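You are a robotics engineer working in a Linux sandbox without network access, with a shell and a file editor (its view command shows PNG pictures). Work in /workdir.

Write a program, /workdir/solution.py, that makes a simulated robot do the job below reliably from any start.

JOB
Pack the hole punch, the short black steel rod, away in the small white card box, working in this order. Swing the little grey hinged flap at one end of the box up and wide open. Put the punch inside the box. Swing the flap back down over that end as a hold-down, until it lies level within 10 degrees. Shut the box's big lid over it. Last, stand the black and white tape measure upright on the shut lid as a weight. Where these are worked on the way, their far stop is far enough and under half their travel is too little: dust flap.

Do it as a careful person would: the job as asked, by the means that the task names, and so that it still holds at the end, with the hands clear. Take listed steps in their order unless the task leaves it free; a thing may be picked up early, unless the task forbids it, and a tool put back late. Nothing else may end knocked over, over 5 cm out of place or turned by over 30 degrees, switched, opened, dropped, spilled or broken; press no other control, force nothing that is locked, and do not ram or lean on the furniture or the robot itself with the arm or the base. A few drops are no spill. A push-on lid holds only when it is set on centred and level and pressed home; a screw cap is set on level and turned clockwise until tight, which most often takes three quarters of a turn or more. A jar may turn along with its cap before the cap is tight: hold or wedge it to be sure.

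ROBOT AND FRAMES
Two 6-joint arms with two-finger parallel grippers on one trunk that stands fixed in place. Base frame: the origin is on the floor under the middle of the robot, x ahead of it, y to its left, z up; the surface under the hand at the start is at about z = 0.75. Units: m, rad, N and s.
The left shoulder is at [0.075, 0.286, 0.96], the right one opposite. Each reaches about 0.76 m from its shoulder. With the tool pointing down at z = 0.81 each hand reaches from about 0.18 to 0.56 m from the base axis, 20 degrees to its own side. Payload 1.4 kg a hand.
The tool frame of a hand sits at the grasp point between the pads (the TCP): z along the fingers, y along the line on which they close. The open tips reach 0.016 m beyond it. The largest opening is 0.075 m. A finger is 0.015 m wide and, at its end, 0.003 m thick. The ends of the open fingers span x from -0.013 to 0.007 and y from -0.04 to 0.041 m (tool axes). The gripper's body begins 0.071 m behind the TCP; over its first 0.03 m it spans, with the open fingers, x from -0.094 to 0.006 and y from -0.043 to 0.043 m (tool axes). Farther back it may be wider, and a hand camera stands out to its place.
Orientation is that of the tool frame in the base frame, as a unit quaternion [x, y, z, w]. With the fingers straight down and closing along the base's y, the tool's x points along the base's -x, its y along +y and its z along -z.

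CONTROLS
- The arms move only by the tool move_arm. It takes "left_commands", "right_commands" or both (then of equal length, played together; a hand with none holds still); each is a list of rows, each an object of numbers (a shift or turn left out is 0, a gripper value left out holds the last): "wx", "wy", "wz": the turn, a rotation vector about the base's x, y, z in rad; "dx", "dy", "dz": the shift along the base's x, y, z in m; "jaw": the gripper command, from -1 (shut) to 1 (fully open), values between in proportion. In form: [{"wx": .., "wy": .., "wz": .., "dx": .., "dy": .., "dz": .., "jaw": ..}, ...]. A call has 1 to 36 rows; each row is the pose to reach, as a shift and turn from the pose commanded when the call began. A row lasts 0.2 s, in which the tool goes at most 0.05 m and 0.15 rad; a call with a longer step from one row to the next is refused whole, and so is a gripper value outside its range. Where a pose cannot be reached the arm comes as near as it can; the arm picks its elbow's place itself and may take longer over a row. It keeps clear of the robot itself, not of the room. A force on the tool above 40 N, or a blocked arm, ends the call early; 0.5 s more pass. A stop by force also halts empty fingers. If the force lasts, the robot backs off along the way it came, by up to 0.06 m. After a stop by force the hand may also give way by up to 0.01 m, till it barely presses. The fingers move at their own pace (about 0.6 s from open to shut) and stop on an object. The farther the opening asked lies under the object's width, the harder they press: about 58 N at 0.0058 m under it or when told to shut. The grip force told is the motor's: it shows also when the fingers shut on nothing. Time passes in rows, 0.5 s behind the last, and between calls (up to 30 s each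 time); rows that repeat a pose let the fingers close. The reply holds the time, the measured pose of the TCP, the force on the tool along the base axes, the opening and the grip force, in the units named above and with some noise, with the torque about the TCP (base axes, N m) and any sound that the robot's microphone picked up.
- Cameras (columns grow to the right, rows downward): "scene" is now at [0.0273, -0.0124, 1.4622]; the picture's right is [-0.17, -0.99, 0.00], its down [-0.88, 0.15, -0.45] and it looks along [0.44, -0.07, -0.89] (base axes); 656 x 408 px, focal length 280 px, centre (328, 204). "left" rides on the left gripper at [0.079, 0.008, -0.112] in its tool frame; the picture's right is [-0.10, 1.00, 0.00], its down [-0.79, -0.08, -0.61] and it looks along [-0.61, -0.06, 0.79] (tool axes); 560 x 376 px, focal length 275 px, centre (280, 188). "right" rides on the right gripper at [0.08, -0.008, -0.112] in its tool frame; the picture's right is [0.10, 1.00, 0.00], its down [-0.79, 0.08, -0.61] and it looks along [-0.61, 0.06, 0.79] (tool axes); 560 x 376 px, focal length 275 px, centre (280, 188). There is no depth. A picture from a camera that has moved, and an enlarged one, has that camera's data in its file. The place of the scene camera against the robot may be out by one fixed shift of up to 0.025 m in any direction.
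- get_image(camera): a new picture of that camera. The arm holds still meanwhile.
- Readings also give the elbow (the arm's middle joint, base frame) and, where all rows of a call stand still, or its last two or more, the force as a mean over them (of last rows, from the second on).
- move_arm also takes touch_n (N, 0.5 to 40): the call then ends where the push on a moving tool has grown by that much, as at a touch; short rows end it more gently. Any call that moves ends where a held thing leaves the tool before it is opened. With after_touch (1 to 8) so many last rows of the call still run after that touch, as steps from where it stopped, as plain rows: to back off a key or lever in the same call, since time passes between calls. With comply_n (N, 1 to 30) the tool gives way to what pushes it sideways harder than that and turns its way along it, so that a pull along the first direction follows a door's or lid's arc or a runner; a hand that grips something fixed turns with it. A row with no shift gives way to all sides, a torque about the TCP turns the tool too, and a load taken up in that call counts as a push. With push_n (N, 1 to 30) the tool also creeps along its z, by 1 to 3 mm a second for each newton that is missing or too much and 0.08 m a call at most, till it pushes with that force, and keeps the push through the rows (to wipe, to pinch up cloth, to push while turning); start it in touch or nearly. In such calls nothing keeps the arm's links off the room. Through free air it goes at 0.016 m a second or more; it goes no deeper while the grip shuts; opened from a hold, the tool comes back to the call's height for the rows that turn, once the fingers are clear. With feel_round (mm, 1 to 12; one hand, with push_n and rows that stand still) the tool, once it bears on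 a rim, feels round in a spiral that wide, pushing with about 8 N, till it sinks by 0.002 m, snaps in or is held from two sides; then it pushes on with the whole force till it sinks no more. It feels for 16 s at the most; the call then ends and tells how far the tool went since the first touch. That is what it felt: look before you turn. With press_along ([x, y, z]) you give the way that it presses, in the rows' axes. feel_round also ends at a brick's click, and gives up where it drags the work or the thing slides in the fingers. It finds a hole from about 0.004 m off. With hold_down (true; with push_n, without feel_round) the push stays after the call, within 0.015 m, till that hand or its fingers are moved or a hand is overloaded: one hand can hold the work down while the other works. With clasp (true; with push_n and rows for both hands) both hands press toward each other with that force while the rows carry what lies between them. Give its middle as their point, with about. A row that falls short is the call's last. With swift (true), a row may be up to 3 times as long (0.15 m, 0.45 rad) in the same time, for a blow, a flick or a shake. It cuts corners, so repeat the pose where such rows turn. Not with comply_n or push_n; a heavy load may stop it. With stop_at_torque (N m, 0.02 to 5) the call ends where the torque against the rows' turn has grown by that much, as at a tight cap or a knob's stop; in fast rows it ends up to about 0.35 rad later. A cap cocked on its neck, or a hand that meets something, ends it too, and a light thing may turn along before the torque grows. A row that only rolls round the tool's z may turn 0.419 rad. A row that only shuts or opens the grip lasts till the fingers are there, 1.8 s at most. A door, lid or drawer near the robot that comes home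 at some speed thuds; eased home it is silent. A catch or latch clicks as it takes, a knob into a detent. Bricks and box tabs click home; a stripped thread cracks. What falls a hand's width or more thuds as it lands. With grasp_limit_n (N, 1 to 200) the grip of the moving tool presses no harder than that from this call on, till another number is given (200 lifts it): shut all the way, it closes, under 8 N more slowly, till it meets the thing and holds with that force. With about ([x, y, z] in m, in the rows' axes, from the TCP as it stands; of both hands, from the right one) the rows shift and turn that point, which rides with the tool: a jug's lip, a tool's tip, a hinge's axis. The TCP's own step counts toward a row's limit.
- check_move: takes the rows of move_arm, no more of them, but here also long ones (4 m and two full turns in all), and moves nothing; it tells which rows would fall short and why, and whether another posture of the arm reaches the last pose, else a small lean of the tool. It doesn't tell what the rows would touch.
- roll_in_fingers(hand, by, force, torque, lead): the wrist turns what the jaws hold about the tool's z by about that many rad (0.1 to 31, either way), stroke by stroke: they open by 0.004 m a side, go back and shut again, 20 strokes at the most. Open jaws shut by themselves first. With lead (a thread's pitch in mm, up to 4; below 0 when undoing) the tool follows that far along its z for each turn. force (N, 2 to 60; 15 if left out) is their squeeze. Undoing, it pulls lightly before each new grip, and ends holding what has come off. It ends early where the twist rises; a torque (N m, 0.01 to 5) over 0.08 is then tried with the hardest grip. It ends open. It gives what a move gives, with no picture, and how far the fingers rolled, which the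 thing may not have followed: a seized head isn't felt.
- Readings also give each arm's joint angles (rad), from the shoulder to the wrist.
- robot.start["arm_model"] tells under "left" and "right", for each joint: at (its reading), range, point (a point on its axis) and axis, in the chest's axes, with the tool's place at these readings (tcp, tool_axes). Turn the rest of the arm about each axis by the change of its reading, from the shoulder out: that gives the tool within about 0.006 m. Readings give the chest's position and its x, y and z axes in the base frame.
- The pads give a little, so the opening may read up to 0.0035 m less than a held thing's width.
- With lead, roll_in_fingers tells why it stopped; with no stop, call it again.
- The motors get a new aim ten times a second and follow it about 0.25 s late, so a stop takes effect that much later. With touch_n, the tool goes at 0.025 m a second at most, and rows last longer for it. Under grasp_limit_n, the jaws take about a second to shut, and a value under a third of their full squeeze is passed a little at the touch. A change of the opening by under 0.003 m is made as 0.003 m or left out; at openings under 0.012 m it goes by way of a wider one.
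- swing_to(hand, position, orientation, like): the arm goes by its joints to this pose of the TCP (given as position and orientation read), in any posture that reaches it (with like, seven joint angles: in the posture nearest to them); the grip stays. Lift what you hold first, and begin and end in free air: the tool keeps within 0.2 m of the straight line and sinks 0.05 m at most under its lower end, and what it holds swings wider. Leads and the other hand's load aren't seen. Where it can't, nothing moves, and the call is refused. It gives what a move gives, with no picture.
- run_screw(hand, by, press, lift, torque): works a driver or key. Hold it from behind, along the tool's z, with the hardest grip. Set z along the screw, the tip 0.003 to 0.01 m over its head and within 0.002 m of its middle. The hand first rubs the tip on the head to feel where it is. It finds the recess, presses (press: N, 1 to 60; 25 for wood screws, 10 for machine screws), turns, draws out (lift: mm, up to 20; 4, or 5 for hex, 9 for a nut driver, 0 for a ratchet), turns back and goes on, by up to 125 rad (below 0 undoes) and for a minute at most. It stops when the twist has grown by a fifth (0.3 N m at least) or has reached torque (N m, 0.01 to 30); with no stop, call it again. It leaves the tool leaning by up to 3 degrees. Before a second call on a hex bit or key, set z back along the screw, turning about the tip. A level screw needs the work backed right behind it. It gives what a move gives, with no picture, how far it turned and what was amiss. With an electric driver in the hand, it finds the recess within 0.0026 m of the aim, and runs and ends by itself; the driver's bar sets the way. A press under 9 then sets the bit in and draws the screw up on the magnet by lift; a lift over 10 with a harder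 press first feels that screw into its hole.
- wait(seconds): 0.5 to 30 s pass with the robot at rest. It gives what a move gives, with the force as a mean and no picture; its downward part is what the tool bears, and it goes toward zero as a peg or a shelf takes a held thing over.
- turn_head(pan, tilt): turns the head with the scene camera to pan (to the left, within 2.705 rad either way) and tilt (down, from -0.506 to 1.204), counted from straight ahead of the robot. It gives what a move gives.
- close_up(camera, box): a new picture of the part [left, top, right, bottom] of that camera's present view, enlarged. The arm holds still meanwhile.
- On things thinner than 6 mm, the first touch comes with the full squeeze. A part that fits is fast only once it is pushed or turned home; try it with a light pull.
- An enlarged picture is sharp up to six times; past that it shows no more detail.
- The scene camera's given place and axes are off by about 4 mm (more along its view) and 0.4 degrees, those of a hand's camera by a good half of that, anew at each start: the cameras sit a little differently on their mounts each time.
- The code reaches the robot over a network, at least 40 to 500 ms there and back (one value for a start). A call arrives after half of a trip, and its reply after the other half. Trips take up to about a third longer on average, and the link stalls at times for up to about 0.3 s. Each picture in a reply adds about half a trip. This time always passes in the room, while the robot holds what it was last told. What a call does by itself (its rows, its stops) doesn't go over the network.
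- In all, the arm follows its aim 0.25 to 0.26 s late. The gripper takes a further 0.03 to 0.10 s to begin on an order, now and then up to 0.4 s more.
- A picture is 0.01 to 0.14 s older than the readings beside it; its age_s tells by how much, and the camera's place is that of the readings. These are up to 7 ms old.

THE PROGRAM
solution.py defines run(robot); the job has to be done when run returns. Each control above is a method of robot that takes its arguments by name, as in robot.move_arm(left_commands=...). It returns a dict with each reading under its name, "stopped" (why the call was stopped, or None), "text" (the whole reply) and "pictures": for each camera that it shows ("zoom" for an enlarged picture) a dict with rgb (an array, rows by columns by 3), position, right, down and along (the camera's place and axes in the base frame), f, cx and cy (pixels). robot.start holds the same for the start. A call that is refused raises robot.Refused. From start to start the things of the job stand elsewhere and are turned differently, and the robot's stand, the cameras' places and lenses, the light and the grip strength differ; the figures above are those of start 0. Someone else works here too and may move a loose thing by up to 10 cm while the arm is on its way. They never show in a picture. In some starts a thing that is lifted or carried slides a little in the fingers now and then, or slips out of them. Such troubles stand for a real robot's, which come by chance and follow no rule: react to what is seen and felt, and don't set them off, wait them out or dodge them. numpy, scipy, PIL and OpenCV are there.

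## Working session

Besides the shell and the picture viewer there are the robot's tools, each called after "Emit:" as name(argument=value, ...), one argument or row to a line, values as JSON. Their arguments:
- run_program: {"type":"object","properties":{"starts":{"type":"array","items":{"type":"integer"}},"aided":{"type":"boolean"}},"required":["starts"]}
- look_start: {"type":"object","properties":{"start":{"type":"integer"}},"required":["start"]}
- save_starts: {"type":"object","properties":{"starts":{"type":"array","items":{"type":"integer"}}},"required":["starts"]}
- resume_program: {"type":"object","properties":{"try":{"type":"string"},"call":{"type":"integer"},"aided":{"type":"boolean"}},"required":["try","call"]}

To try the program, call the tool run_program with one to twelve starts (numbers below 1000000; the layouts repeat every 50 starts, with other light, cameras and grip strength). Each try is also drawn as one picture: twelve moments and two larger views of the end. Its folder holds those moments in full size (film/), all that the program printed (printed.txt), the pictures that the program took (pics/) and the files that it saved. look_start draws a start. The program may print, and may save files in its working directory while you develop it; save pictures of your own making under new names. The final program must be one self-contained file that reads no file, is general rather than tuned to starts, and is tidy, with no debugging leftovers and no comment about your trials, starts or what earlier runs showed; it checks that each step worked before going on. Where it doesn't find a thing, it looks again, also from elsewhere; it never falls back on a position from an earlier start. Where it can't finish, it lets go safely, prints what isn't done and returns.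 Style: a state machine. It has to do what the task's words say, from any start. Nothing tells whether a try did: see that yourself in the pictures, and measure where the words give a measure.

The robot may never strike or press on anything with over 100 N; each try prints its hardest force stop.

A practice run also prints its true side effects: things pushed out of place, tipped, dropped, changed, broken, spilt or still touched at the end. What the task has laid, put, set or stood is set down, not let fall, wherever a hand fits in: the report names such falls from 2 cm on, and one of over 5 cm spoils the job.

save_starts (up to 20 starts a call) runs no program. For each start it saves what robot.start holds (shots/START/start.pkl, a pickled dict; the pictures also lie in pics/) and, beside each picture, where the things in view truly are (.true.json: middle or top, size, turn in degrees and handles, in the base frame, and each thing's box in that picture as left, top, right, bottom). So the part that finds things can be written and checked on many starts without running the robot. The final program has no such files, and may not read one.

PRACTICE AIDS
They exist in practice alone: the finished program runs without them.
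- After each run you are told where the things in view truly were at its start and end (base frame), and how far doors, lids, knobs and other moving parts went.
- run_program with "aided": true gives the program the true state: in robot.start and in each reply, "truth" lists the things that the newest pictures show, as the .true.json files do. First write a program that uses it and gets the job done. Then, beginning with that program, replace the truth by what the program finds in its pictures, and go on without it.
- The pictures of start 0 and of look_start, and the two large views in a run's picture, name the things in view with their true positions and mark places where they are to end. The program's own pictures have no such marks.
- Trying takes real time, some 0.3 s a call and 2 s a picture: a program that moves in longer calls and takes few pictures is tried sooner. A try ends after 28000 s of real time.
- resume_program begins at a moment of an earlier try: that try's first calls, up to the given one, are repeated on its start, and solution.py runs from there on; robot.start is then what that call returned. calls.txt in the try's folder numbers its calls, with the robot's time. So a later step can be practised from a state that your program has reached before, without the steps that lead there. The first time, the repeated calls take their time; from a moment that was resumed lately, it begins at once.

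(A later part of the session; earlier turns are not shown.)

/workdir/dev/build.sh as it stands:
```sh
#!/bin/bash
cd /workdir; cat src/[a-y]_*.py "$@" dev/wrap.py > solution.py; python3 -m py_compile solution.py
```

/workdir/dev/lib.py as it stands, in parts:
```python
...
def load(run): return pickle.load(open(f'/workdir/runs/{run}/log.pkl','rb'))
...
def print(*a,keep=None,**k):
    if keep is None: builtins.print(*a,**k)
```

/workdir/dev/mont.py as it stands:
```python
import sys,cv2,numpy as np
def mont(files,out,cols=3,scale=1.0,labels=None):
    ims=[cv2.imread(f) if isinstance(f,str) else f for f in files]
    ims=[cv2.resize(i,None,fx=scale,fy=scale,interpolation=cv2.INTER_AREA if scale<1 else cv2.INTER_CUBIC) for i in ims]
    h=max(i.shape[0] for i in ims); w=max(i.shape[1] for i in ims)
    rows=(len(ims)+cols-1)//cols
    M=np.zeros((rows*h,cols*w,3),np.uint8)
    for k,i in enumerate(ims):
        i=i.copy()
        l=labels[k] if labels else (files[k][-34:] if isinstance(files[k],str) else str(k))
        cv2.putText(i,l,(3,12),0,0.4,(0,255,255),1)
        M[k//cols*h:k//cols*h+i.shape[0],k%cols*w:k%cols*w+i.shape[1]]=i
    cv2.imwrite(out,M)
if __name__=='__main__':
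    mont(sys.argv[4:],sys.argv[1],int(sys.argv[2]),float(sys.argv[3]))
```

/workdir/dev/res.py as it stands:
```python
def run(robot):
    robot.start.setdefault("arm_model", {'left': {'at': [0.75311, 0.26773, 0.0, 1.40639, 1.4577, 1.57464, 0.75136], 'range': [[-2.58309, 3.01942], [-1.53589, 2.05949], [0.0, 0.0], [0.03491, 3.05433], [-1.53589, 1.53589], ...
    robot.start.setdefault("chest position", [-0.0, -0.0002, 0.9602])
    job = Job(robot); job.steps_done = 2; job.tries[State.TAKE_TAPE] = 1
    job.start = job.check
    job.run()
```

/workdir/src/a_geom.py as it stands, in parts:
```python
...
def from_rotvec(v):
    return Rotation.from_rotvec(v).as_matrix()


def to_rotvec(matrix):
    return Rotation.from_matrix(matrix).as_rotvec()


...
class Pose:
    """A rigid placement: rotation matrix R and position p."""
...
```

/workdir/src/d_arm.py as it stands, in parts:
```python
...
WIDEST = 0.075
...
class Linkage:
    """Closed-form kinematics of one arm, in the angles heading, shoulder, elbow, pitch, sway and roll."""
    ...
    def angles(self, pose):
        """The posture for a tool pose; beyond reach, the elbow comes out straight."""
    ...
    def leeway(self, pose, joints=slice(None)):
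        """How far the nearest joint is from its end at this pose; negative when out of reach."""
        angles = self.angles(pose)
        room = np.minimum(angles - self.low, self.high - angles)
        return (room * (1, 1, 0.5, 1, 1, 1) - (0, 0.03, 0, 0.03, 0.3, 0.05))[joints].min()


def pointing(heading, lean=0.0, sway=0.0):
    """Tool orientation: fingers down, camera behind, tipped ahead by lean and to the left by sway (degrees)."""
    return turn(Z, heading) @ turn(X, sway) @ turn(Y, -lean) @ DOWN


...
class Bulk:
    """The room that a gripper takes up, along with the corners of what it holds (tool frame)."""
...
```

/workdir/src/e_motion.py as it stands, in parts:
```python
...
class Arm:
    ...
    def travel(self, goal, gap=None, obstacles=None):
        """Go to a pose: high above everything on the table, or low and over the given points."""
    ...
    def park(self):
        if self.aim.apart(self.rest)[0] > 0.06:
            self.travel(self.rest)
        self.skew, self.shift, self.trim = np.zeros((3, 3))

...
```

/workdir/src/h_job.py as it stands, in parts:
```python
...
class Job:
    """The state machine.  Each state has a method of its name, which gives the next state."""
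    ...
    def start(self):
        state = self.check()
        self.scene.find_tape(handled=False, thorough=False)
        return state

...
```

Emit:
run_program(
  starts=[30,31,32,35],
  aided=true,
)

```text
start 30: the program ran to its end; ended at 542 s after 281 calls; force stops 0; side effects: none; picture: runs/016_start30/film.png
truly, at the start (base frame, m): dust flap middle [0.42, -0.108, 0.812], turned to -0.0 degrees (shut -5.0, open 130.0); hole punch middle [0.382, -0.277, 0.756], turned 0.0 degrees; small white box top [0.381, -0.071, 0.753], turned -46.0 degrees; box lid middle [0.427, -0.026, 0.86], turned to 110.0 degrees (shut 0.0, open 150.0); tape measure middle [0.45, 0.274, 0.783], turned -135.0 degrees; small box middle [0.381, -0.071, 0.781], turned -46.0 degrees; new wrist strap middle [0.55, -0.116, 0.752]; wrist strap tab middle [0.55, 0.007, 0.753], turned -90.0 degrees; marking pen middle [0.313, 0.35, 0.755], turned -90.0 degrees; polish sponge middle [0.555, -0.39, 0.766]
truly, at the end (base frame, m): box lid middle [0.377, -0.078, 0.813], turned to -0.0 degrees (shut 0.0, open 150.0); tape measure middle [0.395, -0.068, 0.849], turned 91.0 degrees; small box middle [0.382, -0.073, 0.781], turned -46.0 degrees; marking pen middle [0.313, 0.35, 0.755], turned -90.0 degrees; polish sponge middle [0.555, -0.39, 0.766]
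truly, parts that move: dust flap turns from -5 (shut) to 130 (open) degrees: -0 at the start, -5 to 124.2 on the way, -5 at the end; box lid turns from 0 (shut) to 150 (open) degrees: 110 at the start, -0 to 110.1 on the way, -0 at the end; pouch mouth turns from 0 (shut) to 26 (open) degrees: -0 at the start, -0 to -0 on the way, -0 at the end; strap end turns from -70 (shut) to 70 (open) degrees: 0 at the start, 0 to 0 on the way, 0 at the end; strap end turns from -70 (shut) to 70 (open) degrees: 0 at the start, 0 to 0 on the way, 0 at the end; strap end turns from -70 (shut) to 70 (open) degrees: -0 at the start, -0 to -0 on the way, -0 at the end
[54] LAY_PUNCH: the right arm stopped: stopped in row 9 (right hand): the held thing left the tool; the commanded pose is now the measured one

start 31: the program ran to its end; ended at 349 s after 239 calls; force stops 0; side effects: none; picture: runs/016_start31/film.png
truly, at the start (base frame, m): dust flap middle [0.424, -0.094, 0.812], turned to -0.0 degrees (shut -5.0, open 130.0); hole punch middle [0.432, -0.278, 0.756], turned 0.0 degrees; small white box top [0.387, -0.054, 0.753], turned -49.0 degrees; box lid middle [0.435, -0.012, 0.86], turned to 110.0 degrees (shut 0.0, open 150.0); tape measure middle [0.529, 0.266, 0.783], turned 100.0 degrees; small box middle [0.387, -0.054, 0.781], turned -49.0 degrees; marking pen middle [0.363, 0.35, 0.755], turned -90.0 degrees; new wrist strap middle [0.6, -0.116, 0.752]; wrist strap tab middle [0.6, 0.007, 0.753], turned -90.0 degrees; strap end middle [0.6, -0.026, 0.752], turned to 0.0 degrees (shut -70.0, open 70.0)
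truly, at the end (base frame, m): box lid middle [0.384, -0.061, 0.813], turned to -0.0 degrees (shut 0.0, open 150.0); tape measure middle [0.394, -0.043, 0.849], turned -31.0 degrees; small box middle [0.39, -0.057, 0.781], turned -48.0 degrees; marking pen middle [0.363, 0.35, 0.755], turned -90.0 degrees
truly, parts that move: dust flap turns from -5 (shut) to 130 (open) degrees: -0 at the start, -5 to 126.2 on the way, -5 at the end; box lid turns from 0 (shut) to 150 (open) degrees: 110 at the start, -0 to 110.1 on the way, -0 at the end; strap end turns from -70 (shut) to 70 (open) degrees: 0 at the start, 0 to 0 on the way, 0 at the end; pouch mouth turns from 0 (shut) to 26 (open) degrees: -0 at the start, -0 to -0 on the way, -0 at the end

start 32: the program ran to its end; ended at 78 s after 35 calls; force stops 0; side effects: none; picture: runs/016_start32/film.png
truly, at the start (base frame, m): dust flap middle [0.389, -0.104, 0.812], turned to -0.0 degrees (shut -5.0, open 130.0); hole punch middle [0.382, -0.277, 0.756], turned 0.0 degrees; small white box top [0.343, -0.076, 0.753], turned -34.0 degrees; box lid middle [0.378, -0.023, 0.86], turned to 110.0 degrees (shut 0.0, open 150.0); tape measure middle [0.449, 0.146, 0.783], turned 38.0 degrees; small box middle [0.343, -0.076, 0.781], turned -34.0 degrees; polish sponge middle [0.555, -0.39, 0.766]; wrist strap tab middle [0.55, 0.007, 0.753], turned -90.0 degrees; strap end middle [0.55, -0.026, 0.752], turned to 0.0 degrees (shut -70.0, open 70.0); new wrist strap middle [0.55, -0.116, 0.752]; marking pen middle [0.313, 0.35, 0.755], turned -90.0 degrees
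truly, at the end (base frame, m): dust flap middle [0.389, -0.104, 0.812], turned to -0.0 degrees (shut -5.0, open 130.0); hole punch middle [0.382, -0.277, 0.756], turned 0.0 degrees; small white box top [0.343, -0.076, 0.753], turned -34.0 degrees; box lid middle [0.378, -0.023, 0.86], turned to 110.0 degrees (shut 0.0, open 150.0); tape measure middle [0.449, 0.146, 0.783], turned 38.0 degrees; small box middle [0.343, -0.076, 0.781], turned -34.0 degrees; marking pen middle [0.313, 0.35, 0.755], turned -90.0 degrees; polish sponge middle [0.555, -0.39, 0.766]
truly, parts that move: dust flap turns from -5 (shut) to 130 (open) degrees: -0 at the start, -0 to -0 on the way, -0 at the end; box lid turns from 0 (shut) to 150 (open) degrees: 110 at the start, 110 to 110 on the way, 110 at the end; strap end turns from -70 (shut) to 70 (open) degrees: 0 at the start, 0 to 0 on the way, 0 at the end
[9] RAISE_FLAP: the right arm stopped: right hand out of reach, approached as far as the arm can
[14] RAISE_FLAP: the right arm stopped: right hand out of reach, approached as far as the arm can
[19] RAISE_FLAP: the right arm stopped: right hand out of reach, approached as far as the arm can
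[24] RAISE_FLAP: the right arm stopped: right hand out of reach, approached as far as the arm can
[29] RAISE_FLAP: the right arm stopped: right hand out of reach, approached as far as the arm can
[35] Not done: swing the flap wide open; put the punch in the box; swing the flap back down; shut the lid; stand the tape measure on the lid

start 35: the program ran to its end; ended at 467 s after 277 calls; force stops 0; side effects: none; picture: runs/016_start35/film.png
truly, at the start (base frame, m): dust flap middle [0.474, 0.021, 0.812], turned to -0.0 degrees (shut -5.0, open 130.0); hole punch middle [0.382, -0.177, 0.756], turned 0.0 degrees; small white box top [0.475, 0.075, 0.753], turned -93.0 degrees; box lid middle [0.539, 0.071, 0.86], turned to 110.0 degrees (shut 0.0, open 150.0); tape measure middle [0.454, 0.316, 0.783], turned -2.0 degrees; small box middle [0.475, 0.075, 0.781], turned -93.0 degrees; new wrist strap middle [0.55, -0.016, 0.752]; polish sponge middle [0.555, -0.29, 0.766]; marking pen middle [0.313, 0.45, 0.755], turned -90.0 degrees
truly, at the end (base frame, m): dust flap middle [0.476, 0.015, 0.811], turned to -5.0 degrees (shut -5.0, open 130.0); box lid middle [0.469, 0.07, 0.813], turned to -0.0 degrees (shut 0.0, open 150.0); tape measure middle [0.478, 0.073, 0.849], turned 162.0 degrees; small box middle [0.476, 0.07, 0.781], turned -92.0 degrees; marking pen middle [0.313, 0.45, 0.755], turned -90.0 degrees; polish sponge middle [0.555, -0.29, 0.766]
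truly, parts that move: dust flap turns from -5 (shut) to 130 (open) degrees: -0 at the start, -5 to 128.2 on the way, -5 at the end; box lid turns from 0 (shut) to 150 (open) degrees: 110 at the start, -0 to 110.1 on the way, -0 at the end; strap end turns from -70 (shut) to 70 (open) degrees: -0 at the start, -0 to -0 on the way, -0 at the end; pouch mouth turns from 0 (shut) to 26 (open) degrees: -0 at the start, -0 to -0 on the way, -0 at the end; strap end turns from -70 (shut) to 70 (open) degrees: 0 at the start, 0 to 0 on the way, 0 at the end; strap end turns from -70 (shut) to 70 (open) degrees: -0 at the start, -0 to -0 on the way, -0 at the end
```

```bash
cd /workdir && python3 dev/sm.py 016 | cut -c1-300; python3 dev/tl.py 016_start32 0 20 | cut -c1-330; python3 - <<'E'
import sys; sys.path.insert(0,'dev')
from lib import *
L=load('016_start32')
print(L[9][2]['text'])
print(L[9][1])
E
```

```text
016_start32 real 76 cpu 14 f-2 l110 s.96 [-0.0 110.0 [343,-76] -34] shows 0.93 0.95 TAPE 0 [0.45 0.149 0.75 ] 38 0.95 
 8 RAISE_FLAP r1.0 RAISE_FLAP: the right arm stopped: right hand out of reach, approached as far as the arm can 
 9 RECOVER f-2 l110 s.96 [-0.0 110.0 [343,-76] -34] 
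 13 RAISE_FLAP r1.0 RAISE_FLAP: the right arm stopped: right hand out of reach, approached as far as the arm can 
 14 RECOVER f-2 l110 s.96 [-0.0 110.0 [343,-76] -34] 
 18 RAISE_FLAP r1.0 RAISE_FLAP: the right arm stopped: right hand out of reach, approached as far as the arm can 
 19 RECOVER f-2 l110 s.96 [-0.0 110.0 [343,-76] -34] 
 23 RAISE_FLAP r1.0 RAISE_FLAP: the right arm stopped: right hand out of reach, approached as far as the arm can 
 24 RECOVER f-2 l110 s.96 [-0.0 110.0 [343,-76] -34] 
 28 RAISE_FLAP r1.0 RAISE_FLAP: the right arm stopped: right hand out of reach, approached as far as the arm can 
 29 RECOVER f-2 l110 s.96 [-0.0 110.0 [343,-76] -34] 
 33 GIVE_UP Not done: swing the flap wide open; put the punch in the box; swing the flap back down; shut the lid; stand th
016_start31 real 354 cpu 67 f-2 l110 s.97 [-0.0 110.0 [387,-54] -49] shows 0.89 0.91 TAPE 0 [0.521 0.268 0.75 ] 99 0.91 
 8 RAISE_FLAP l1.0 (18mm 1d .88) (4mm 0d .85) f58 l110 s.97 [58.8 110.0 [389,-56] -49] 
 20 OPEN_FLAP r0.98 (14mm 2d .82) (3mm 0d .89) f127 l110 s.94 [126.2 110.0 [389,-56] -48] 
 35 TAKE_PUNCH r1.0 (17mm 2d .92) (3mm 0d .9) low-2.0/7.5N 
 56 LAY_PUNCH (8mm 3d .95) (2mm 0d .94) low-8.4/5.3N dark 9.3 f127 l110 s.94 [126.2 110.0 [389,-56] -48] 
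 81 CLOSE_FLAP r0.9 (11mm 2d .88) (4mm 0d .75) f-5 l110 s.97 [-5.0 110.1 [389,-56] -48] 
 91 SHUT_LID l0.91 (21mm 3d .94) (6mm 0d .96) (1mm 0d .96) fNone l0 s.96 [-5.0 -0.0 [390,-57] -48] shows 0.9 0.92 TAPE 0 [0.521 0.268 0.75 ] 99 0.92 
 105 TAKE_TAPE l1.0 (11mm 3d .93) (3mm 0d .92) 
 116 STAND_TAPE DROPPED fNone l0 s.96 [-5.0 -0.0 [390,-57] -48] shows 0.3 0.26 shows 0.3 0.35 shows 0.31 0.26 shows 0.86 0.82 TAPE 2 [0.507 0.259 0.75 ] 105 0.82 
 130 TAKE_TAPE l1 (14mm 3d .93) (4mm 0d .9) 
 140 STAND_TAPE l0.01 (14mm 3d .95) (1mm 0d .95) low15.5/-0.6N fNone l0 s.94 [-5.0 -0.0 [390,-57] -48] shows 0.96 0.85 TAPE 0 [ 0.384 -0.058 0.815] 151 0.85 
 158 TAKE_TAPE r1.0 (11mm 2d .84) (2mm 0d .82) 
 169 STAND_TAPE DROPPED fNone l0 s.96 [-5.0 -0.0 [390,-57] -48] shows 0.23 0.28 shows 0.15 0.39 shows 0.16 0.16 shows 0.09 0.4 shows 0.85 0.78 TAPE 2 [0.46 0.242 0.75 ] 122 0.78 
 187 TAKE_TAPE l1 (13mm 2d .92) (6mm 1d .87) (0mm 0d .89) 
 200 STAND_TAPE l0.01 (14mm 4d .96) (1mm 0d .96) low17.0/-2.5N fNone l0 s.94 [None -0.0 [390,-57] -48] shows 0.96 0.84 TAPE 0 [ 0.384 -0.057 0.815] 151 0.84 
 219 TAKE_TAPE r1.0 (11mm 3d .83) (3mm 0d .83) 
 229 STAND_TAPE DROPPED fNone l0 s.91 [None -0.0 [390,-57] -48] shows 0.96 0.88 TAPE 0 [ 0.382 -0.041 0.815] -31 0.88
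016_start35 real 448 cpu 74 f1 l110 s.82 [-0.0 110.0 [475,75] -93] shows 0.89 0.91 TAPE 0 [0.45 0.312 0.75 ] -1 0.91 
 8 RAISE_FLAP l1.0 (7mm 1d .88) (2mm 1d .74) f64 l110 s.85 [64.5 110.0 [476,72] -93] 
 18 OPEN_FLAP r0.94 (16mm 2d .74) (5mm 0d .66) f130 l110 s.83 [127.4 110.0 [476,70] -92] 
 31 TAKE_PUNCH l0.74 (11mm 3d .87) (3mm 0d .88) low-2.0/3.9N 
 53 LAY_PUNCH (5mm 3d .84) (4mm 1d .84) low-3.0/4.8N dark 12.1 f130 l110 s.84 [127.5 110.1 [476,70] -92] 
 76 CLOSE_FLAP r0.9 (10mm 2d .72) (6mm 1d .68) (1mm 0d .71) f-5 l110 s.86 [-5.0 110.1 [476,70] -92] 
 89 SHUT_LID l0.73 (8mm 2d .82) (3mm 0d .6) fNone l4 s.95 [-5.0 -0.0 [476,70] -92] 
 99 SHUT_LID l0.98 (9mm 3d .96) (4mm 1d .96) fNone l4 s.95 [-5.0 -0.0 [476,70] -92] shows 0.91 0.93 TAPE 0 [0.449 0.312 0.75 ] -1 0.93 
 111 TAKE_TAPE l1.0 (4mm 6d .92) (4mm 0d .92) 
 122 STAND_TAPE DROPPED fNone l4 s.95 [-5.0 -0.0 [476,70] -92] shows 0.4 0.36 shows 0.29 0.27 shows 0.78 0.5 shows 0.91 0.89 TAPE 0 [0.48 0.334 0.75 ] -28 0.89 
 136 TAKE_TAPE l1.0 (6mm 4d .93) (4mm 0d .92) 
 147 STAND_TAPE l0.01 (5mm 3d .93) (3mm 0d .94) low4.2/2.4N fNone l0 s.88 [-5.0 -0.0 [476,70] -92] shows 0.93 0.85 TAPE 0 [0.474 0.07 0.815] 73 0.85 
 168 TAKE_TAPE l1.0 (4mm 3d .75) (3mm 0d .71) 
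 179 STAND_TAPE DROPPED fNone l4 s.95 [-5.0 -0.0 [476,70] -92] shows 0.41 0.36 shows 0.27 0.24 shows 0.79 0.51 shows 0.38 0.31 shows 0.9 0.8 TAPE 1 [0.421 0.312 0.75 ] -107 0.8 
 199 TAKE_TAPE l1 (7mm 1d .85) (2mm 0d .81) 
 210 STAND_TAPE l0.01 (5mm 4d .95) (3mm 0d .96) low15.7/-1.4N fNone l0 s.9 [-5.0 -0.0 [476,70] -92] shows 0.95 0.9 TAPE 0 [0.475 0.063 0.815] -15 0.9 
 228 TAKE_TAPE l1.0 (5mm 6d .73) (5mm 0d .8) 
 239 STAND_TAPE DROPPED fNone l4 s.92 [-5.0 -0.0 [476,70] -92] shows 0.94 0.92 TAPE 2 [0.466 0.074 0.815] -12 0.92 
 248 TAKE_TAPE l0.42 (5mm 1d .87) (3mm 1d .86) 
 258 STAND_TAPE l0.01 (8mm 4d .96) (2mm 0d .96) low16.8/-1.4N fNone l0 s.89 [-5.0 -0.0 [476,70] -92] shows 0.9 0.87 TAPE 0 [0.475 0.069 0.815] 162 0.87
016_start30 real 500 cpu 82 f-2 l110 s.96 [-0.0 110.0 [381,-71] -46] shows 0.92 0.92 TAPE 0 [0.441 0.263 0.75 ] -134 0.92 
 8 RAISE_FLAP l1.0 (3mm 3d .87) (7mm 1d .83) (1mm 0d .83) f55 l110 s.96 [61.5 110.0 [383,-73] -46] 
 21 OPEN_FLAP r0.98 (20mm 5d .8) (2mm 1d .85) f127 l110 s.93 [124.1 110.1 [382,-73] -46] 
 35 TAKE_PUNCH r1.0 (16mm 3d .91) (4mm 0d .88) low5.1/10.7N 
 53 LAY_PUNCH LAY_PUNCH: the right arm stopped: stopped in row 9 (right hand): the held thing left the tool; the commanded p 
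 54 RECOVER f127 l110 s.93 [124.1 110.1 [382,-73] -46] 
 58 TAKE_PUNCH r0.86 (17mm 4d .92) (4mm 0d .86) low5.8/8.6N 
 77 LAY_PUNCH (10mm 2d .95) (4mm 1d .92) low0.3/5.7N dark 8.9 f127 l110 s.93 [124.2 110.1 [382,-73] -46] 
 98 CLOSE_FLAP r0.9 (14mm 3d .82) (3mm 1d .73) f-5 l110 s.96 [-5.0 110.1 [382,-73] -46] 
 109 SHUT_LID l0.91 (7mm 4d .96) (7mm 0d .93) (1mm 0d .92) fNone l0 s.96 [-5.0 -0.0 [382,-73] -46] shows 0.92 0.92 TAPE 0 [0.441 0.263 0.75 ] -135 0.92 
 123 TAKE_TAPE l1.0 (15mm 7d .94) (3mm 0d .93) 
 133 STAND_TAPE DROPPED fNone l0 s.96 [-5.0 -0.0 [382,-73] -46] shows 0.31 0.24 shows 0.25 0.41 shows 0.32 0.24 shows 0.91 0.9 TAPE 2 [0.456 0.258 0.75 ] 165 0.9 
 146 TAKE_TAPE l1 (11mm 3d .88) (2mm 0d .85) 
 155 STAND_TAPE l0.01 (20mm 6d .92) (1mm 0d .93) low18.6/-2.4N fNone l0 s.95 [-5.0 -0.0 [382,-73] -46] shows 0.95 0.8 TAPE 0 [ 0.379 -0.09 0.815] 152 0.8 
 172 TAKE_TAPE r1.0 (15mm 3d .81) (2mm 0d .81) 
 183 STAND_TAPE DROPPED fNone l0 s.96 [-5.0 -0.0 [382,-73] -46] shows 0.32 0.25 shows 0.26 0.34 shows 0.33 0.25 shows 0.22 0.37 shows 0.91 0.88 TAPE 1 [0.468 0.228 0.75 ] -41 0.88 
 200 TAKE_TAPE l1 (12mm 4d .88) (3mm 1d .89) 
 210 STAND_TAPE l0.01 (20mm 6d .96) (1mm 0d .96) low15.8/-0.9N fNone l0 s.96 [None -0.0 [382,-73] -46] shows 0.98 0.74 TAPE 0 [ 0.375 -0.086 0.815] -29 0.74 
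 228 TAKE_TAPE r1.0 (17mm 4d .71) (3mm 0d .74) 
 240 STAND_TAPE DROPPED fNone l0 s.92 [None -0.0 [382,-73] -46] shows 0.95 0.88 TAPE 1 [ 0.389 -0.105 0.815] 28 0.88 
 247 TAKE_TAPE r0.53 (12mm 3d .8) (2mm 0d .87) 
 257 STAND_TAPE r0.0 (22mm 6d .93) (2mm 0d .93) low-2.3/3.9N fNone l0 s.91 [None -0.0 [382,-73] -46] shows 0.95 0.79 TAPE 0 [ 0.389 -0.077 0.815] 91 0.79
0 start  box=([0.343,-0.076,0.781],-34.0,0) flap=-0.0 lid=110.0 punch=([0.382,-0.277,0.756],0.0,88) measure=([0.449,0.146,0.783],38.0,1)
   [0]  STATE START
1 l t3.7 n15 [0.19,0.48,1.02] e[0,0,0] F[1,2,0] g74.9/0  
2 r t5.3 n4 [0.211,-0.351,1.03] e[1,-1,0] F[3,1,3] g74.9/0  
   [5]   examine [ 0.343 -0.072  0.768] -33 0.96
   [6]   angle [(33, -2), (32, 1), (30, -5), (5, 4), (0, 64)]
   [6]   BOX [ 0.343 -0.072  0.75 ] -33.5 flap -2 lid 110 0.96 0.7675
   [8]   examine [0.45  0.149 0.749] 38 0.95
   [8]   shows 0.93 0.95
   [8]   TAPE 0 [0.45  0.149 0.75 ] 38 0.95
   [8]  STATE RAISE_FLAP
   [8]   way right 1.0 0.0
9 r t22.3 n16 [0.227,-0.094,0.878] e[-2,3,16] F[1,2,1] g74.9/0  {'right hand out of reach,approached as far as the arm can': "row 16 (row 16: the arm would meet the robot's body; short by 0.015 m and 0.0 rad)"}
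   [9] RAISE_FLAP: the right arm stopped: right hand out of reach, approached as far as the arm can
   [9]  STATE RECOVER
10 r t23.9 n4 [0.227,-0.095,0.878] e[0,0,0] F[-1,0,2] g74.9/0  
   [10]  STATE CHECK
11 r t28.0 n16 [0.212,-0.353,1.026] e[2,-3,-4] F[0,1,-3] g74.9/0  
   [12]   examine [ 0.343 -0.072  0.75 ] -33 0.96
   [13]   angle [(49, -2), (31, 1), (30, -5), (0, 64), (0, 61)]
   [13]   BOX [ 0.343 -0.072  0.75 ] -33.5 flap -2 lid 110 0.96 0.7501
   [13]  STATE RAISE_FLAP
   [13]   way right 1.0 0.0
14 r t33.6 n16 [0.23,-0.1,0.879] e[1,-2,16] F[-1,-1,3] g74.9/0  {'right hand out of reach,approached as far as the arm can': "row 16 (row 16: the arm would meet the robot's body; short by 0.015 m and 0.0 rad)"}
   [14] RAISE_FLAP: the right arm stopped: right hand out of reach, approached as far as the arm can
   [14]  STATE RECOVER
15 r t35.3 n4 [0.23,-0.1,0.879] e[0,0,0] F[0,0,2] g74.9/0  
   [15]  STATE CHECK
16 r t39.2 n16 [0.211,-0.353,1.026] e[1,-3,-4] F[-1,2,-4] g74.9/0  
   [17]   examine [ 0.343 -0.072  0.75 ] -33 0.96
   [18]   angle [(49, -2), (31, 1), (29, -5), (0, 64), (0, 61)]
   [18]   BOX [ 0.343 -0.072  0.75 ] -33.5 flap -2 lid 110 0.96 0.7502
   [18]  STATE RAISE_FLAP
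   [18]   way right 1.0 0.0
19 r t44.9 n16 [0.227,-0.095,0.879] e[-1,2,16] F[-1,0,2] g74.9/0  {'right hand out of reach,approached as far as the arm can': "row 16 (row 16: the arm would meet the robot's body; short by 0.015 m and 0.0 rad)"}
   [19] RAISE_FLAP: the right arm stopped: right hand out of reach, approached as far as the arm can
   [19]  STATE RECOVER
20 r t46.5 n4 [0.227,-0.095,0.879] e[0,0,0] F[0,0,2] g74.9/0  
   [20]  STATE CHECK
clock: 22.3
left_position: [0.1897, 0.4794, 1.0196]
left_orientation: [-0.422, 0.903, 0.036, 0.076]
left_force: [1.4, 0.9, 1.5]
left_wrist_torque: [-0.01, 0.01, 0.04]
left_finger_gap: 0.0749
left_grip_force: 0.0
left_joint angles: [-0.939, -0.168, 0.0, 1.805, 1.337, 1.56, -0.065]
left_elbow: [0.0459, 0.2808, 1.2199]
right_position: [0.2268, -0.0943, 0.8784]
right_orientation: [-0.453, 0.768, -0.16, 0.423]
right_force: [1.0, 1.7, 1.4]
right_wrist_torque: [0.01, 0.07, 0.06]
right_finger_gap: 0.0749
right_grip_force: 0.0
right_joint angles: [1.37, -0.098, 0.0, 2.583, 0.197, 2.423, 0.094]
right_elbow: [0.059, -0.3051, 1.2229]
right hand out of reach, approached as far as the arm can: row 16 (row 16: the arm would meet the robot's body; short by 0.015 m and 0.0 rad)
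right joints allow a turn about the tool's z of: [1.92, 0.0]
chest position: [-0.0, -0.0, 0.9601]
chest axes: [[1.0, 0.0, 0.0], [0.0, 1.0, 0.0], [0.0, 0.0, 1.0]]
head pan, tilt: [0.0, 1.051]
{'right_commands': [{'dx': 0.012253247118190785, 'dy': 0.007519628446698734, 'dz': -0.007202349671098229, 'wx': -0.06586763404251483, 'wy': -0.0059809372587572756, 'wz': 0.09845371338334455, 'jaw': 1.0}, {'dx': 0.024571954696870596, 'dy': 0.017652024115685228, 'dz': -0.01383692039635731, 'wx': -0.13110655042045635, 'wy': -0.021351468981413803, 'wz': 0.1962795886886705, 'jaw': 1.0}, {'dx': 0.03644506279331977, 'dy': 0.03054847824605078, 'dz': -0.019883774988233682, 'wx': -0.19479147499259694, 'wy': -0.046238449617666454, 'wz': 0.2931701856235393, 'jaw': 1.0}, {'dx': 0.04730744553497587, 'dy': 0.04626170358131826, 'dz': -0.025327500866603847, 'wx': -0.25593847391337393, 'wy': -0.08067953335317628, 'wz': 0.38879769987088797, 'jaw': 1.0}, {'dx': 0.05645047980670806, 'dy': 0.06484703043912154, 'dz': -0.03012863487721662, 'wx': -0.31329195289014433, 'wy': -0.12503260214314826, 'wz': 0.48272338985671515, 'jaw': 1.0}, {'dx': 0.06329539183496988, 'dy': 0.08596963755754916, 'dz': -0.034307834186212194, 'wx': -0.3658568356663797, 'wy': -0.1787014295297693, 'wz': 0.5746268204059343, 'jaw': 1.0}, {'dx': 0.06730360024860119, 'dy': 0.1092476104054117, 'dz': -0.03787592575225518, 'wx': -0.41261541857365097, 'wy': -0.24123156419258407, 'wz': 0.6641626826212809, 'jaw': 1.0}, {'dx': 0.06797108122535353, 'dy': 0.13421194047146046, 'dz': -0.040841335000892265, 'wx': -0.45249568707317844, 'wy': -0.31216261149465696, 'wz': 0.7509546159483461, 'jaw': 1.0}, {'dx': 0.06488099918338722, 'dy': 0.1602785461523226, 'dz': -0.04321873331030501, 'wx': -0.484439661021977, 'wy': -0.39089044490065755, 'wz': 0.8346216334927385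, 'jaw': 1.0}, {'dx': 0.05773120976533572, 'dy': 0.18676644174435642, 'dz': -0.045028957413535076, 'wx': -0.5074239854848536, 'wy': -0.4766619588077022, 'wz': 0.9147830531396197, 'jaw': 1.0}, {'dx': 0.04627139415757517, 'dy': 0.21289878747506938, 'dz': -0.04628851608464368, 'wx': -0.5202838964042281, 'wy': -0.5686591103770212, 'wz': 0.9909926242807011, 'jaw': 1.0}, {'dx': 0.030535620200380725, 'dy': 0.2378465476833987, 'dz': -0.04703593469282363, 'wx': -0.5221840393404006, 'wy': -0.6657260129827041, 'wz': 1.0629081612886473, 'jaw': 1.0}, {'dx': 0.018666293741107592, 'dy': 0.25262869771506574, 'dz': -0.060502588337679075, 'wx': -0.5177734446038736, 'wy': -0.728677578571467, 'wz': 1.105873893793203, 'jaw': 1.0}, {'dx': 0.018666293741107592, 'dy': 0.25262869771506574, 'dz': -0.09609381304240927, 'wx': -0.5177734446038736, 'wy': -0.728677578571467, 'wz': 1.105873893793203, 'jaw': 1.0}, {'dx': 0.018666293741107592, 'dy': 0.25262869771506574, 'dz': -0.13168503774713958, 'wx': -0.5177734446038736, 'wy': -0.728677578571467, 'wz': 1.105873893793203, 'jaw': 1.0}, {'dx': 0.018666293741107592, 'dy': 0.25262869771506574, 'dz': -0.16727626245186977, 'wx': -0.5177734446038736, 'wy': -0.728677578571467, 'wz': 1.105873893793203, 'jaw': 1.0}]}
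```

```bash
cd /workdir && cat > dev/exp3.py <<'E'


def run(robot):
    import pickle
    job=Job(robot); rng=np.random.default_rng(int(robot.start['left_position'][0]*1e4)); out=[]
    for a in job.arms: a.park()
    for a in job.arms:
        s=1 if a.side=='left' else -1
        a.travel(Pose(pointing(-20*s,20),(0.33,0.12*s,0.97)))
        n=0
        while n<350:
            p=Pose(pointing(rng.uniform(-110,110),rng.uniform(-10,75),rng.uniform(-50,50)),(rng.uniform(0.17,0.38),s*rng.uniform(-0.22,0.22),rng.uniform(0.77,1.02)))
            if a.linkage.leeway(p)<0.0: continue
            w=p(a.linkage.wrist_in_tool)
            if w[0]>0.24: continue
            n+=1
            ch=np.r_[p.p-a.command.p,to_rotvec(p.R@a.command.R.T)]
            try: r=robot.check_move(**{a.side+'_commands':[dict(zip(("dx","dy","dz","wx","wy","wz"),ch.tolist()))]}); t=r['text']
            except robot.Refused as e: t='REF '+str(e)
            out.append((a.side,p.R,p.p,t))
        a.park()
    pickle.dump(out,open('body.pkl','wb'))
E
dev/build.sh dev/exp3.py
```

```text
(no output)
```

Emit:
run_program(
  starts=[32,1],
  aided=true,
)

```text
start 32: the program ran to its end; ended at 205 s after 706 calls; force stops 0; side effects: none; picture: runs/017_start32/film.png
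truly, at the start (base frame, m): dust flap middle [0.389, -0.104, 0.812], turned to -0.0 degrees (shut -5.0, open 130.0); hole punch middle [0.382, -0.277, 0.756], turned 0.0 degrees; small white box top [0.343, -0.076, 0.753], turned -34.0 degrees; box lid middle [0.378, -0.023, 0.86], turned to 110.0 degrees (shut 0.0, open 150.0); tape measure middle [0.449, 0.146, 0.783], turned 38.0 degrees; small box middle [0.343, -0.076, 0.781], turned -34.0 degrees; polish sponge middle [0.555, -0.39, 0.766]; wrist strap tab middle [0.55, 0.007, 0.753], turned -90.0 degrees; strap end middle [0.55, -0.026, 0.752], turned to 0.0 degrees (shut -70.0, open 70.0); new wrist strap middle [0.55, -0.116, 0.752]; marking pen middle [0.313, 0.35, 0.755], turned -90.0 degrees
truly, at the end (base frame, m): dust flap middle [0.389, -0.104, 0.812], turned to -0.0 degrees (shut -5.0, open 130.0); hole punch middle [0.382, -0.277, 0.756], turned 0.0 degrees; small white box top [0.343, -0.076, 0.753], turned -34.0 degrees; box lid middle [0.378, -0.023, 0.86], turned to 110.0 degrees (shut 0.0, open 150.0); tape measure middle [0.449, 0.146, 0.783], turned 38.0 degrees; small box middle [0.343, -0.076, 0.781], turned -34.0 degrees; marking pen middle [0.313, 0.35, 0.755], turned -90.0 degrees; polish sponge middle [0.555, -0.39, 0.766]
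truly, parts that move: dust flap turns from -5 (shut) to 130 (open) degrees: -0 at the start, -0 to -0 on the way, -0 at the end; box lid turns from 0 (shut) to 150 (open) degrees: 110 at the start, 110 to 110 on the way, 110 at the end; strap end turns from -70 (shut) to 70 (open) degrees: 0 at the start, 0 to 0 on the way, 0 at the end

start 1: the program ran to its end; ended at 115 s after 706 calls; force stops 0; side effects: none; picture: runs/017_start1/film.png
truly, at the start (base frame, m): dust flap middle [0.403, -0.106, 0.812], turned to -0.0 degrees (shut -5.0, open 130.0); hole punch middle [0.382, -0.277, 0.756], turned 0.0 degrees; small white box top [0.375, -0.06, 0.753], turned -61.0 degrees; box lid middle [0.431, -0.029, 0.86], turned to 110.0 degrees (shut 0.0, open 150.0); tape measure middle [0.429, 0.102, 0.783], turned -134.0 degrees; small box middle [0.375, -0.06, 0.781], turned -61.0 degrees; new wrist strap middle [0.55, -0.116, 0.752]; marking pen middle [0.313, 0.35, 0.755], turned -90.0 degrees; polish sponge middle [0.555, -0.39, 0.766]
truly, at the end (base frame, m): dust flap middle [0.403, -0.106, 0.812], turned to -0.0 degrees (shut -5.0, open 130.0); hole punch middle [0.382, -0.277, 0.756], turned 0.0 degrees; small white box top [0.375, -0.06, 0.753], turned -61.0 degrees; box lid middle [0.431, -0.029, 0.86], turned to 110.0 degrees (shut 0.0, open 150.0); tape measure middle [0.429, 0.102, 0.783], turned -134.0 degrees; small box middle [0.375, -0.06, 0.781], turned -61.0 degrees; marking pen middle [0.313, 0.35, 0.755], turned -90.0 degrees; polish sponge middle [0.555, -0.39, 0.766]
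truly, parts that move: dust flap turns from -5 (shut) to 130 (open) degrees: -0 at the start, -0 to -0 on the way, -0 at the end; box lid turns from 0 (shut) to 150 (open) degrees: 110 at the start, 110 to 110 on the way, 110 at the end
```

```bash
cd /workdir && dev/build.sh && cat > dev/body.py <<'E'
from lib import *
import re
D=[]
for r in ('017_start32','017_start1'):
    L=load(r); s=L[0][2]; K={h:Linkage(s['arm_model'][h],s['chest position']) for h in('left','right')}
    for side,R,p,t in pickle.load(open(f'/workdir/runs/{r}/body.pkl','rb')): D.append((side,Pose(R,p),t,K[side]))
print(Counter(re.sub(r'[-\d.]+','#',d[2])[:200] for d in D).most_common(12))
print(D[0][3].wrist_in_tool,D[0][3].lengths)
im=np.full((800,1500,3),255,np.uint8)
for side,P,t,K in D:
    bad="robot's body" in t
    a=K.angles(P); dips=np.cumsum(a[1:4]); pl=from_rotvec(a[0]*Z)
    j4=K.base+pl@(K.offset+K.lengths[:2]@np.sin(dips[:2]),0,K.lengths[:2]@np.cos(dips[:2]))
    s=1 if side=='left' else -1
    for k,w in enumerate((P(K.wrist_in_tool),j4)):
        cv2.circle(im,(int(375+750*k+s*w[1]*1200),int(390-w[0]*1200)),2,(0,0,255) if bad else (0,160,0),-1)
        cv2.circle(im,(int(375+750*k+s*w[1]*1200),int(790-(w[2]-0.8)*800)),2,(0,0,255) if bad else (0,160,0),-1)
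for x in (0,0.1,0.2): cv2.line(im,(0,int(390-x*1200)),(1500,int(390-x*1200)),(0,0,0))
for k in (0,1):
  for y in (-.2,-0.1,0,0.1,0.2): cv2.line(im,(int(375+750*k+y*1200),0),(int(375+750*k+y*1200),800),(0,0,0))
cv2.imwrite('/workdir/dev/a.png',im)
E
python3 dev/body.py
```

```text
[('every row is in reach', 1029), ("left hand would fall short: row # (row #: the arm would meet the robot's body; short by # m and # rad; no clear posture reaches the last pose from here; it does with the tool turned by [#, #, #] rad a", 110), ("right hand would fall short: row # (row #: the arm would meet the robot's body; short by # m and # rad; no clear posture reaches the last pose from here; it does with the tool turned by [#, #, #] rad ", 100), ("right hand would fall short: row # (row #: the arm would meet the robot's body; short by # m and # rad; no clear posture reaches the last pose from here)", 79), ("left hand would fall short: row # (row #: the arm would meet the robot's body; short by # m and # rad; no clear posture reaches the last pose from here)", 71), ("left hand would fall short: row # (row #: the arm would meet the robot's body; short by # m and # rad; another posture of the arm reaches the last pose)", 4), ("right hand would fall short: row # (row #: the arm would meet the robot's body; short by # m and # rad; another posture of the arm reaches the last pose)", 4), ('right hand would fall short: row # (row #: the arm would meet the other arm; short by # m and # rad; no clear posture reaches the last pose from here; it does with the tool turned by [#, #, #] rad abo', 3)]
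[-0.044   0.     -0.1664] [0.264  0.2522 0.0739]
```

View /workdir/dev/a.png

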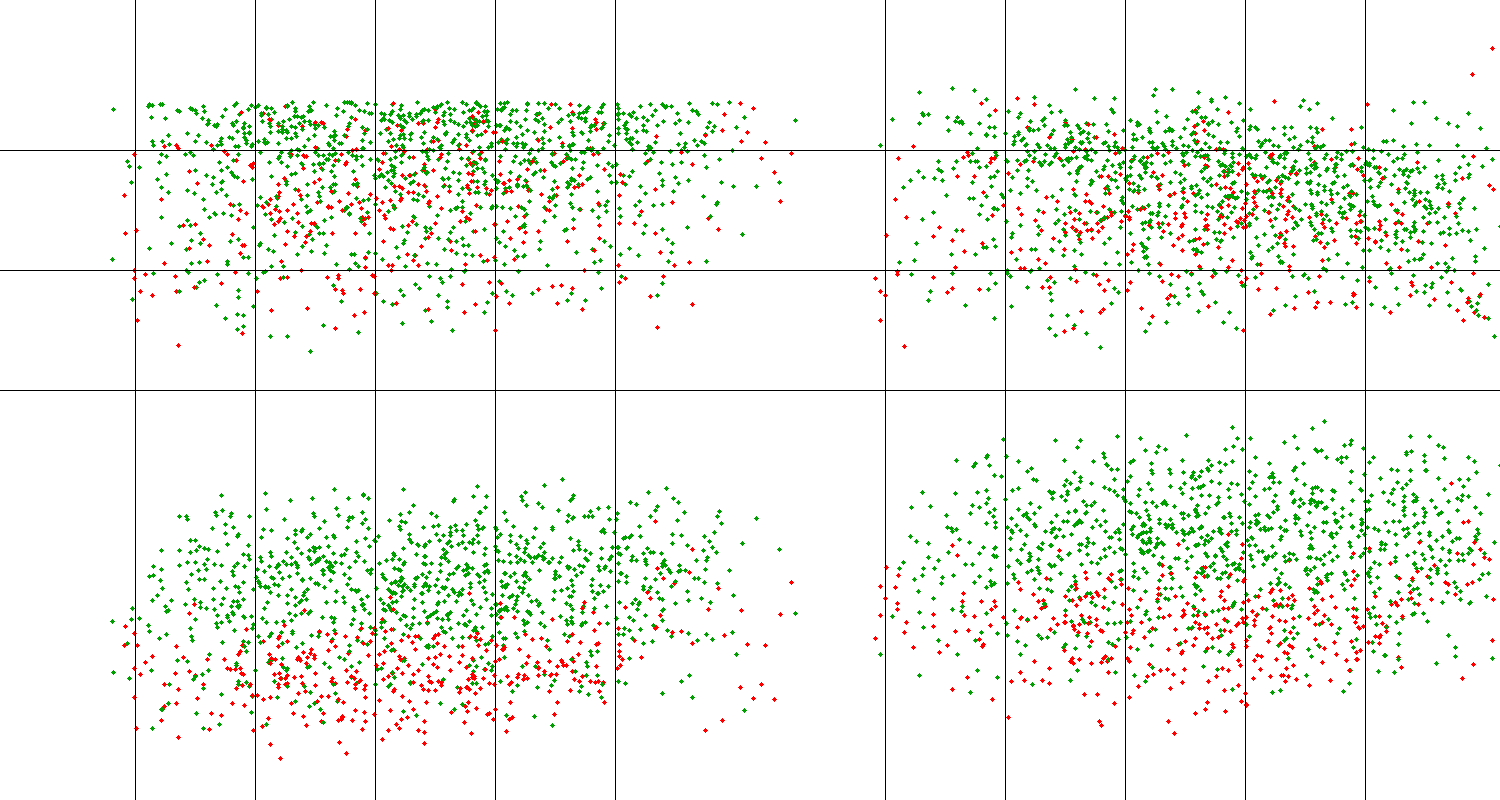

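```bash
cd /workdir && cat >> dev/body.py <<'E'
from scipy.optimize import minimize, differential_evolution
bad=np.array(["robot's body" in d[2] for d in D])
sg=np.array([1 if d[0]=='left' else -1 for d in D])
C=Bulk(WIDEST).corners
P=np.array([d[1](C) for d in D]); W=np.array([d[1](d[3].wrist_in_tool) for d in D]); CAM=np.array([d[1]((0.09,0,-0.125)) for d in D])
im=np.full((800,1500,3),255,np.uint8)
for b,w,c,s in zip(bad,W,CAM,sg):
    col=(0,0,255) if b else (0,160,0)
    for k,q in enumerate((w,c)):
        if abs(q[1])<0.18: cv2.circle(im,(int(50+450*k+q[0]*1200),int(790-(q[2]-0.7)*1200)),2,col,-1)
        else: cv2.circle(im,(int(950+280*k+np.hypot(q[0]-0.06,abs(q[1])-0.3)*1200),int(790-(q[2]-0.7)*1200)),2,col,-1)
for z in (0.8,0.9,1.0,1.1): cv2.line(im,(0,int(790-(z-.7)*1200)),(1500,int(790-(z-.7)*1200)),(0,0,0))
for x0 in (50,500,950,1230):
  for x in (0,0.1,0.2): cv2.line(im,(int(x0+x*1200),0),(int(x0+x*1200),800),(0,0,0))
cv2.imwrite('/workdir/dev/a.png',im)
E
python3 dev/body.py >/dev/null
```

```text
(no output)
```

View /workdir/dev/a.png

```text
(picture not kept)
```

```bash
cd /workdir && cat >> dev/body.py <<'E'
def quad(a,b): return np.hypot(np.maximum(a,0),np.maximum(b,0))+np.minimum(np.maximum(a,b),0)
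def dist(v,pts=P):
    x0,z0,r,z1=v
    return np.minimum(quad(pts[...,0]-x0,pts[...,2]-z0),quad(np.hypot(pts[...,0]-0.06,np.abs(pts[...,1])-0.3)-r,pts[...,2]-z1)).min(1)
def loss(v):
    d=dist(v[:4])-v[4]; return np.sum(1/(1+np.exp(-np.where(bad,d,-d)/0.002)))
res=differential_evolution(loss,[(0.05,0.2),(0.8,0.95),(0.0,0.12),(0.85,1.1),(0,0.05)],seed=1,maxiter=60); v=res.x; print('fit',v,res.fun)
d=dist(v[:4])-v[4]
print('bad with d>0',np.sort(d[bad&(d>0)]).round(3)); print('ok with d<0',np.sort(d[~bad&(d<0)]).round(3))
for i in np.flatnonzero(bad&(d>0.01))[:25]:
    s,Pp,t,K=D[i]; print(s,Pp.p.round(3),W[i].round(3),CAM[i].round(3),K.angles(Pp).round(2),round(d[i],3),re.findall(r'short by ([\d.]+)',t))
E
python3 dev/body.py | tail -n +3
```

```text
fit [0.157  0.8427 0.049  0.9637 0.0071] 57.87288587595031
bad with d>0 [0.    0.    0.    0.001 0.001 0.002 0.002 0.002 0.002 0.002 0.004 0.004 0.004 0.004 0.004 0.005 0.005 0.005 0.005 0.006 0.006 0.007 0.008 0.009]
ok with d<0 [-0.018 -0.014 -0.014 -0.013 -0.012 -0.011 -0.011 -0.011 -0.01  -0.009 -0.009 -0.008 -0.008 -0.007 -0.007 -0.006 -0.005 -0.005 -0.004 -0.003 -0.002 -0.001 -0.001 -0.    -0.    -0.   ]
```

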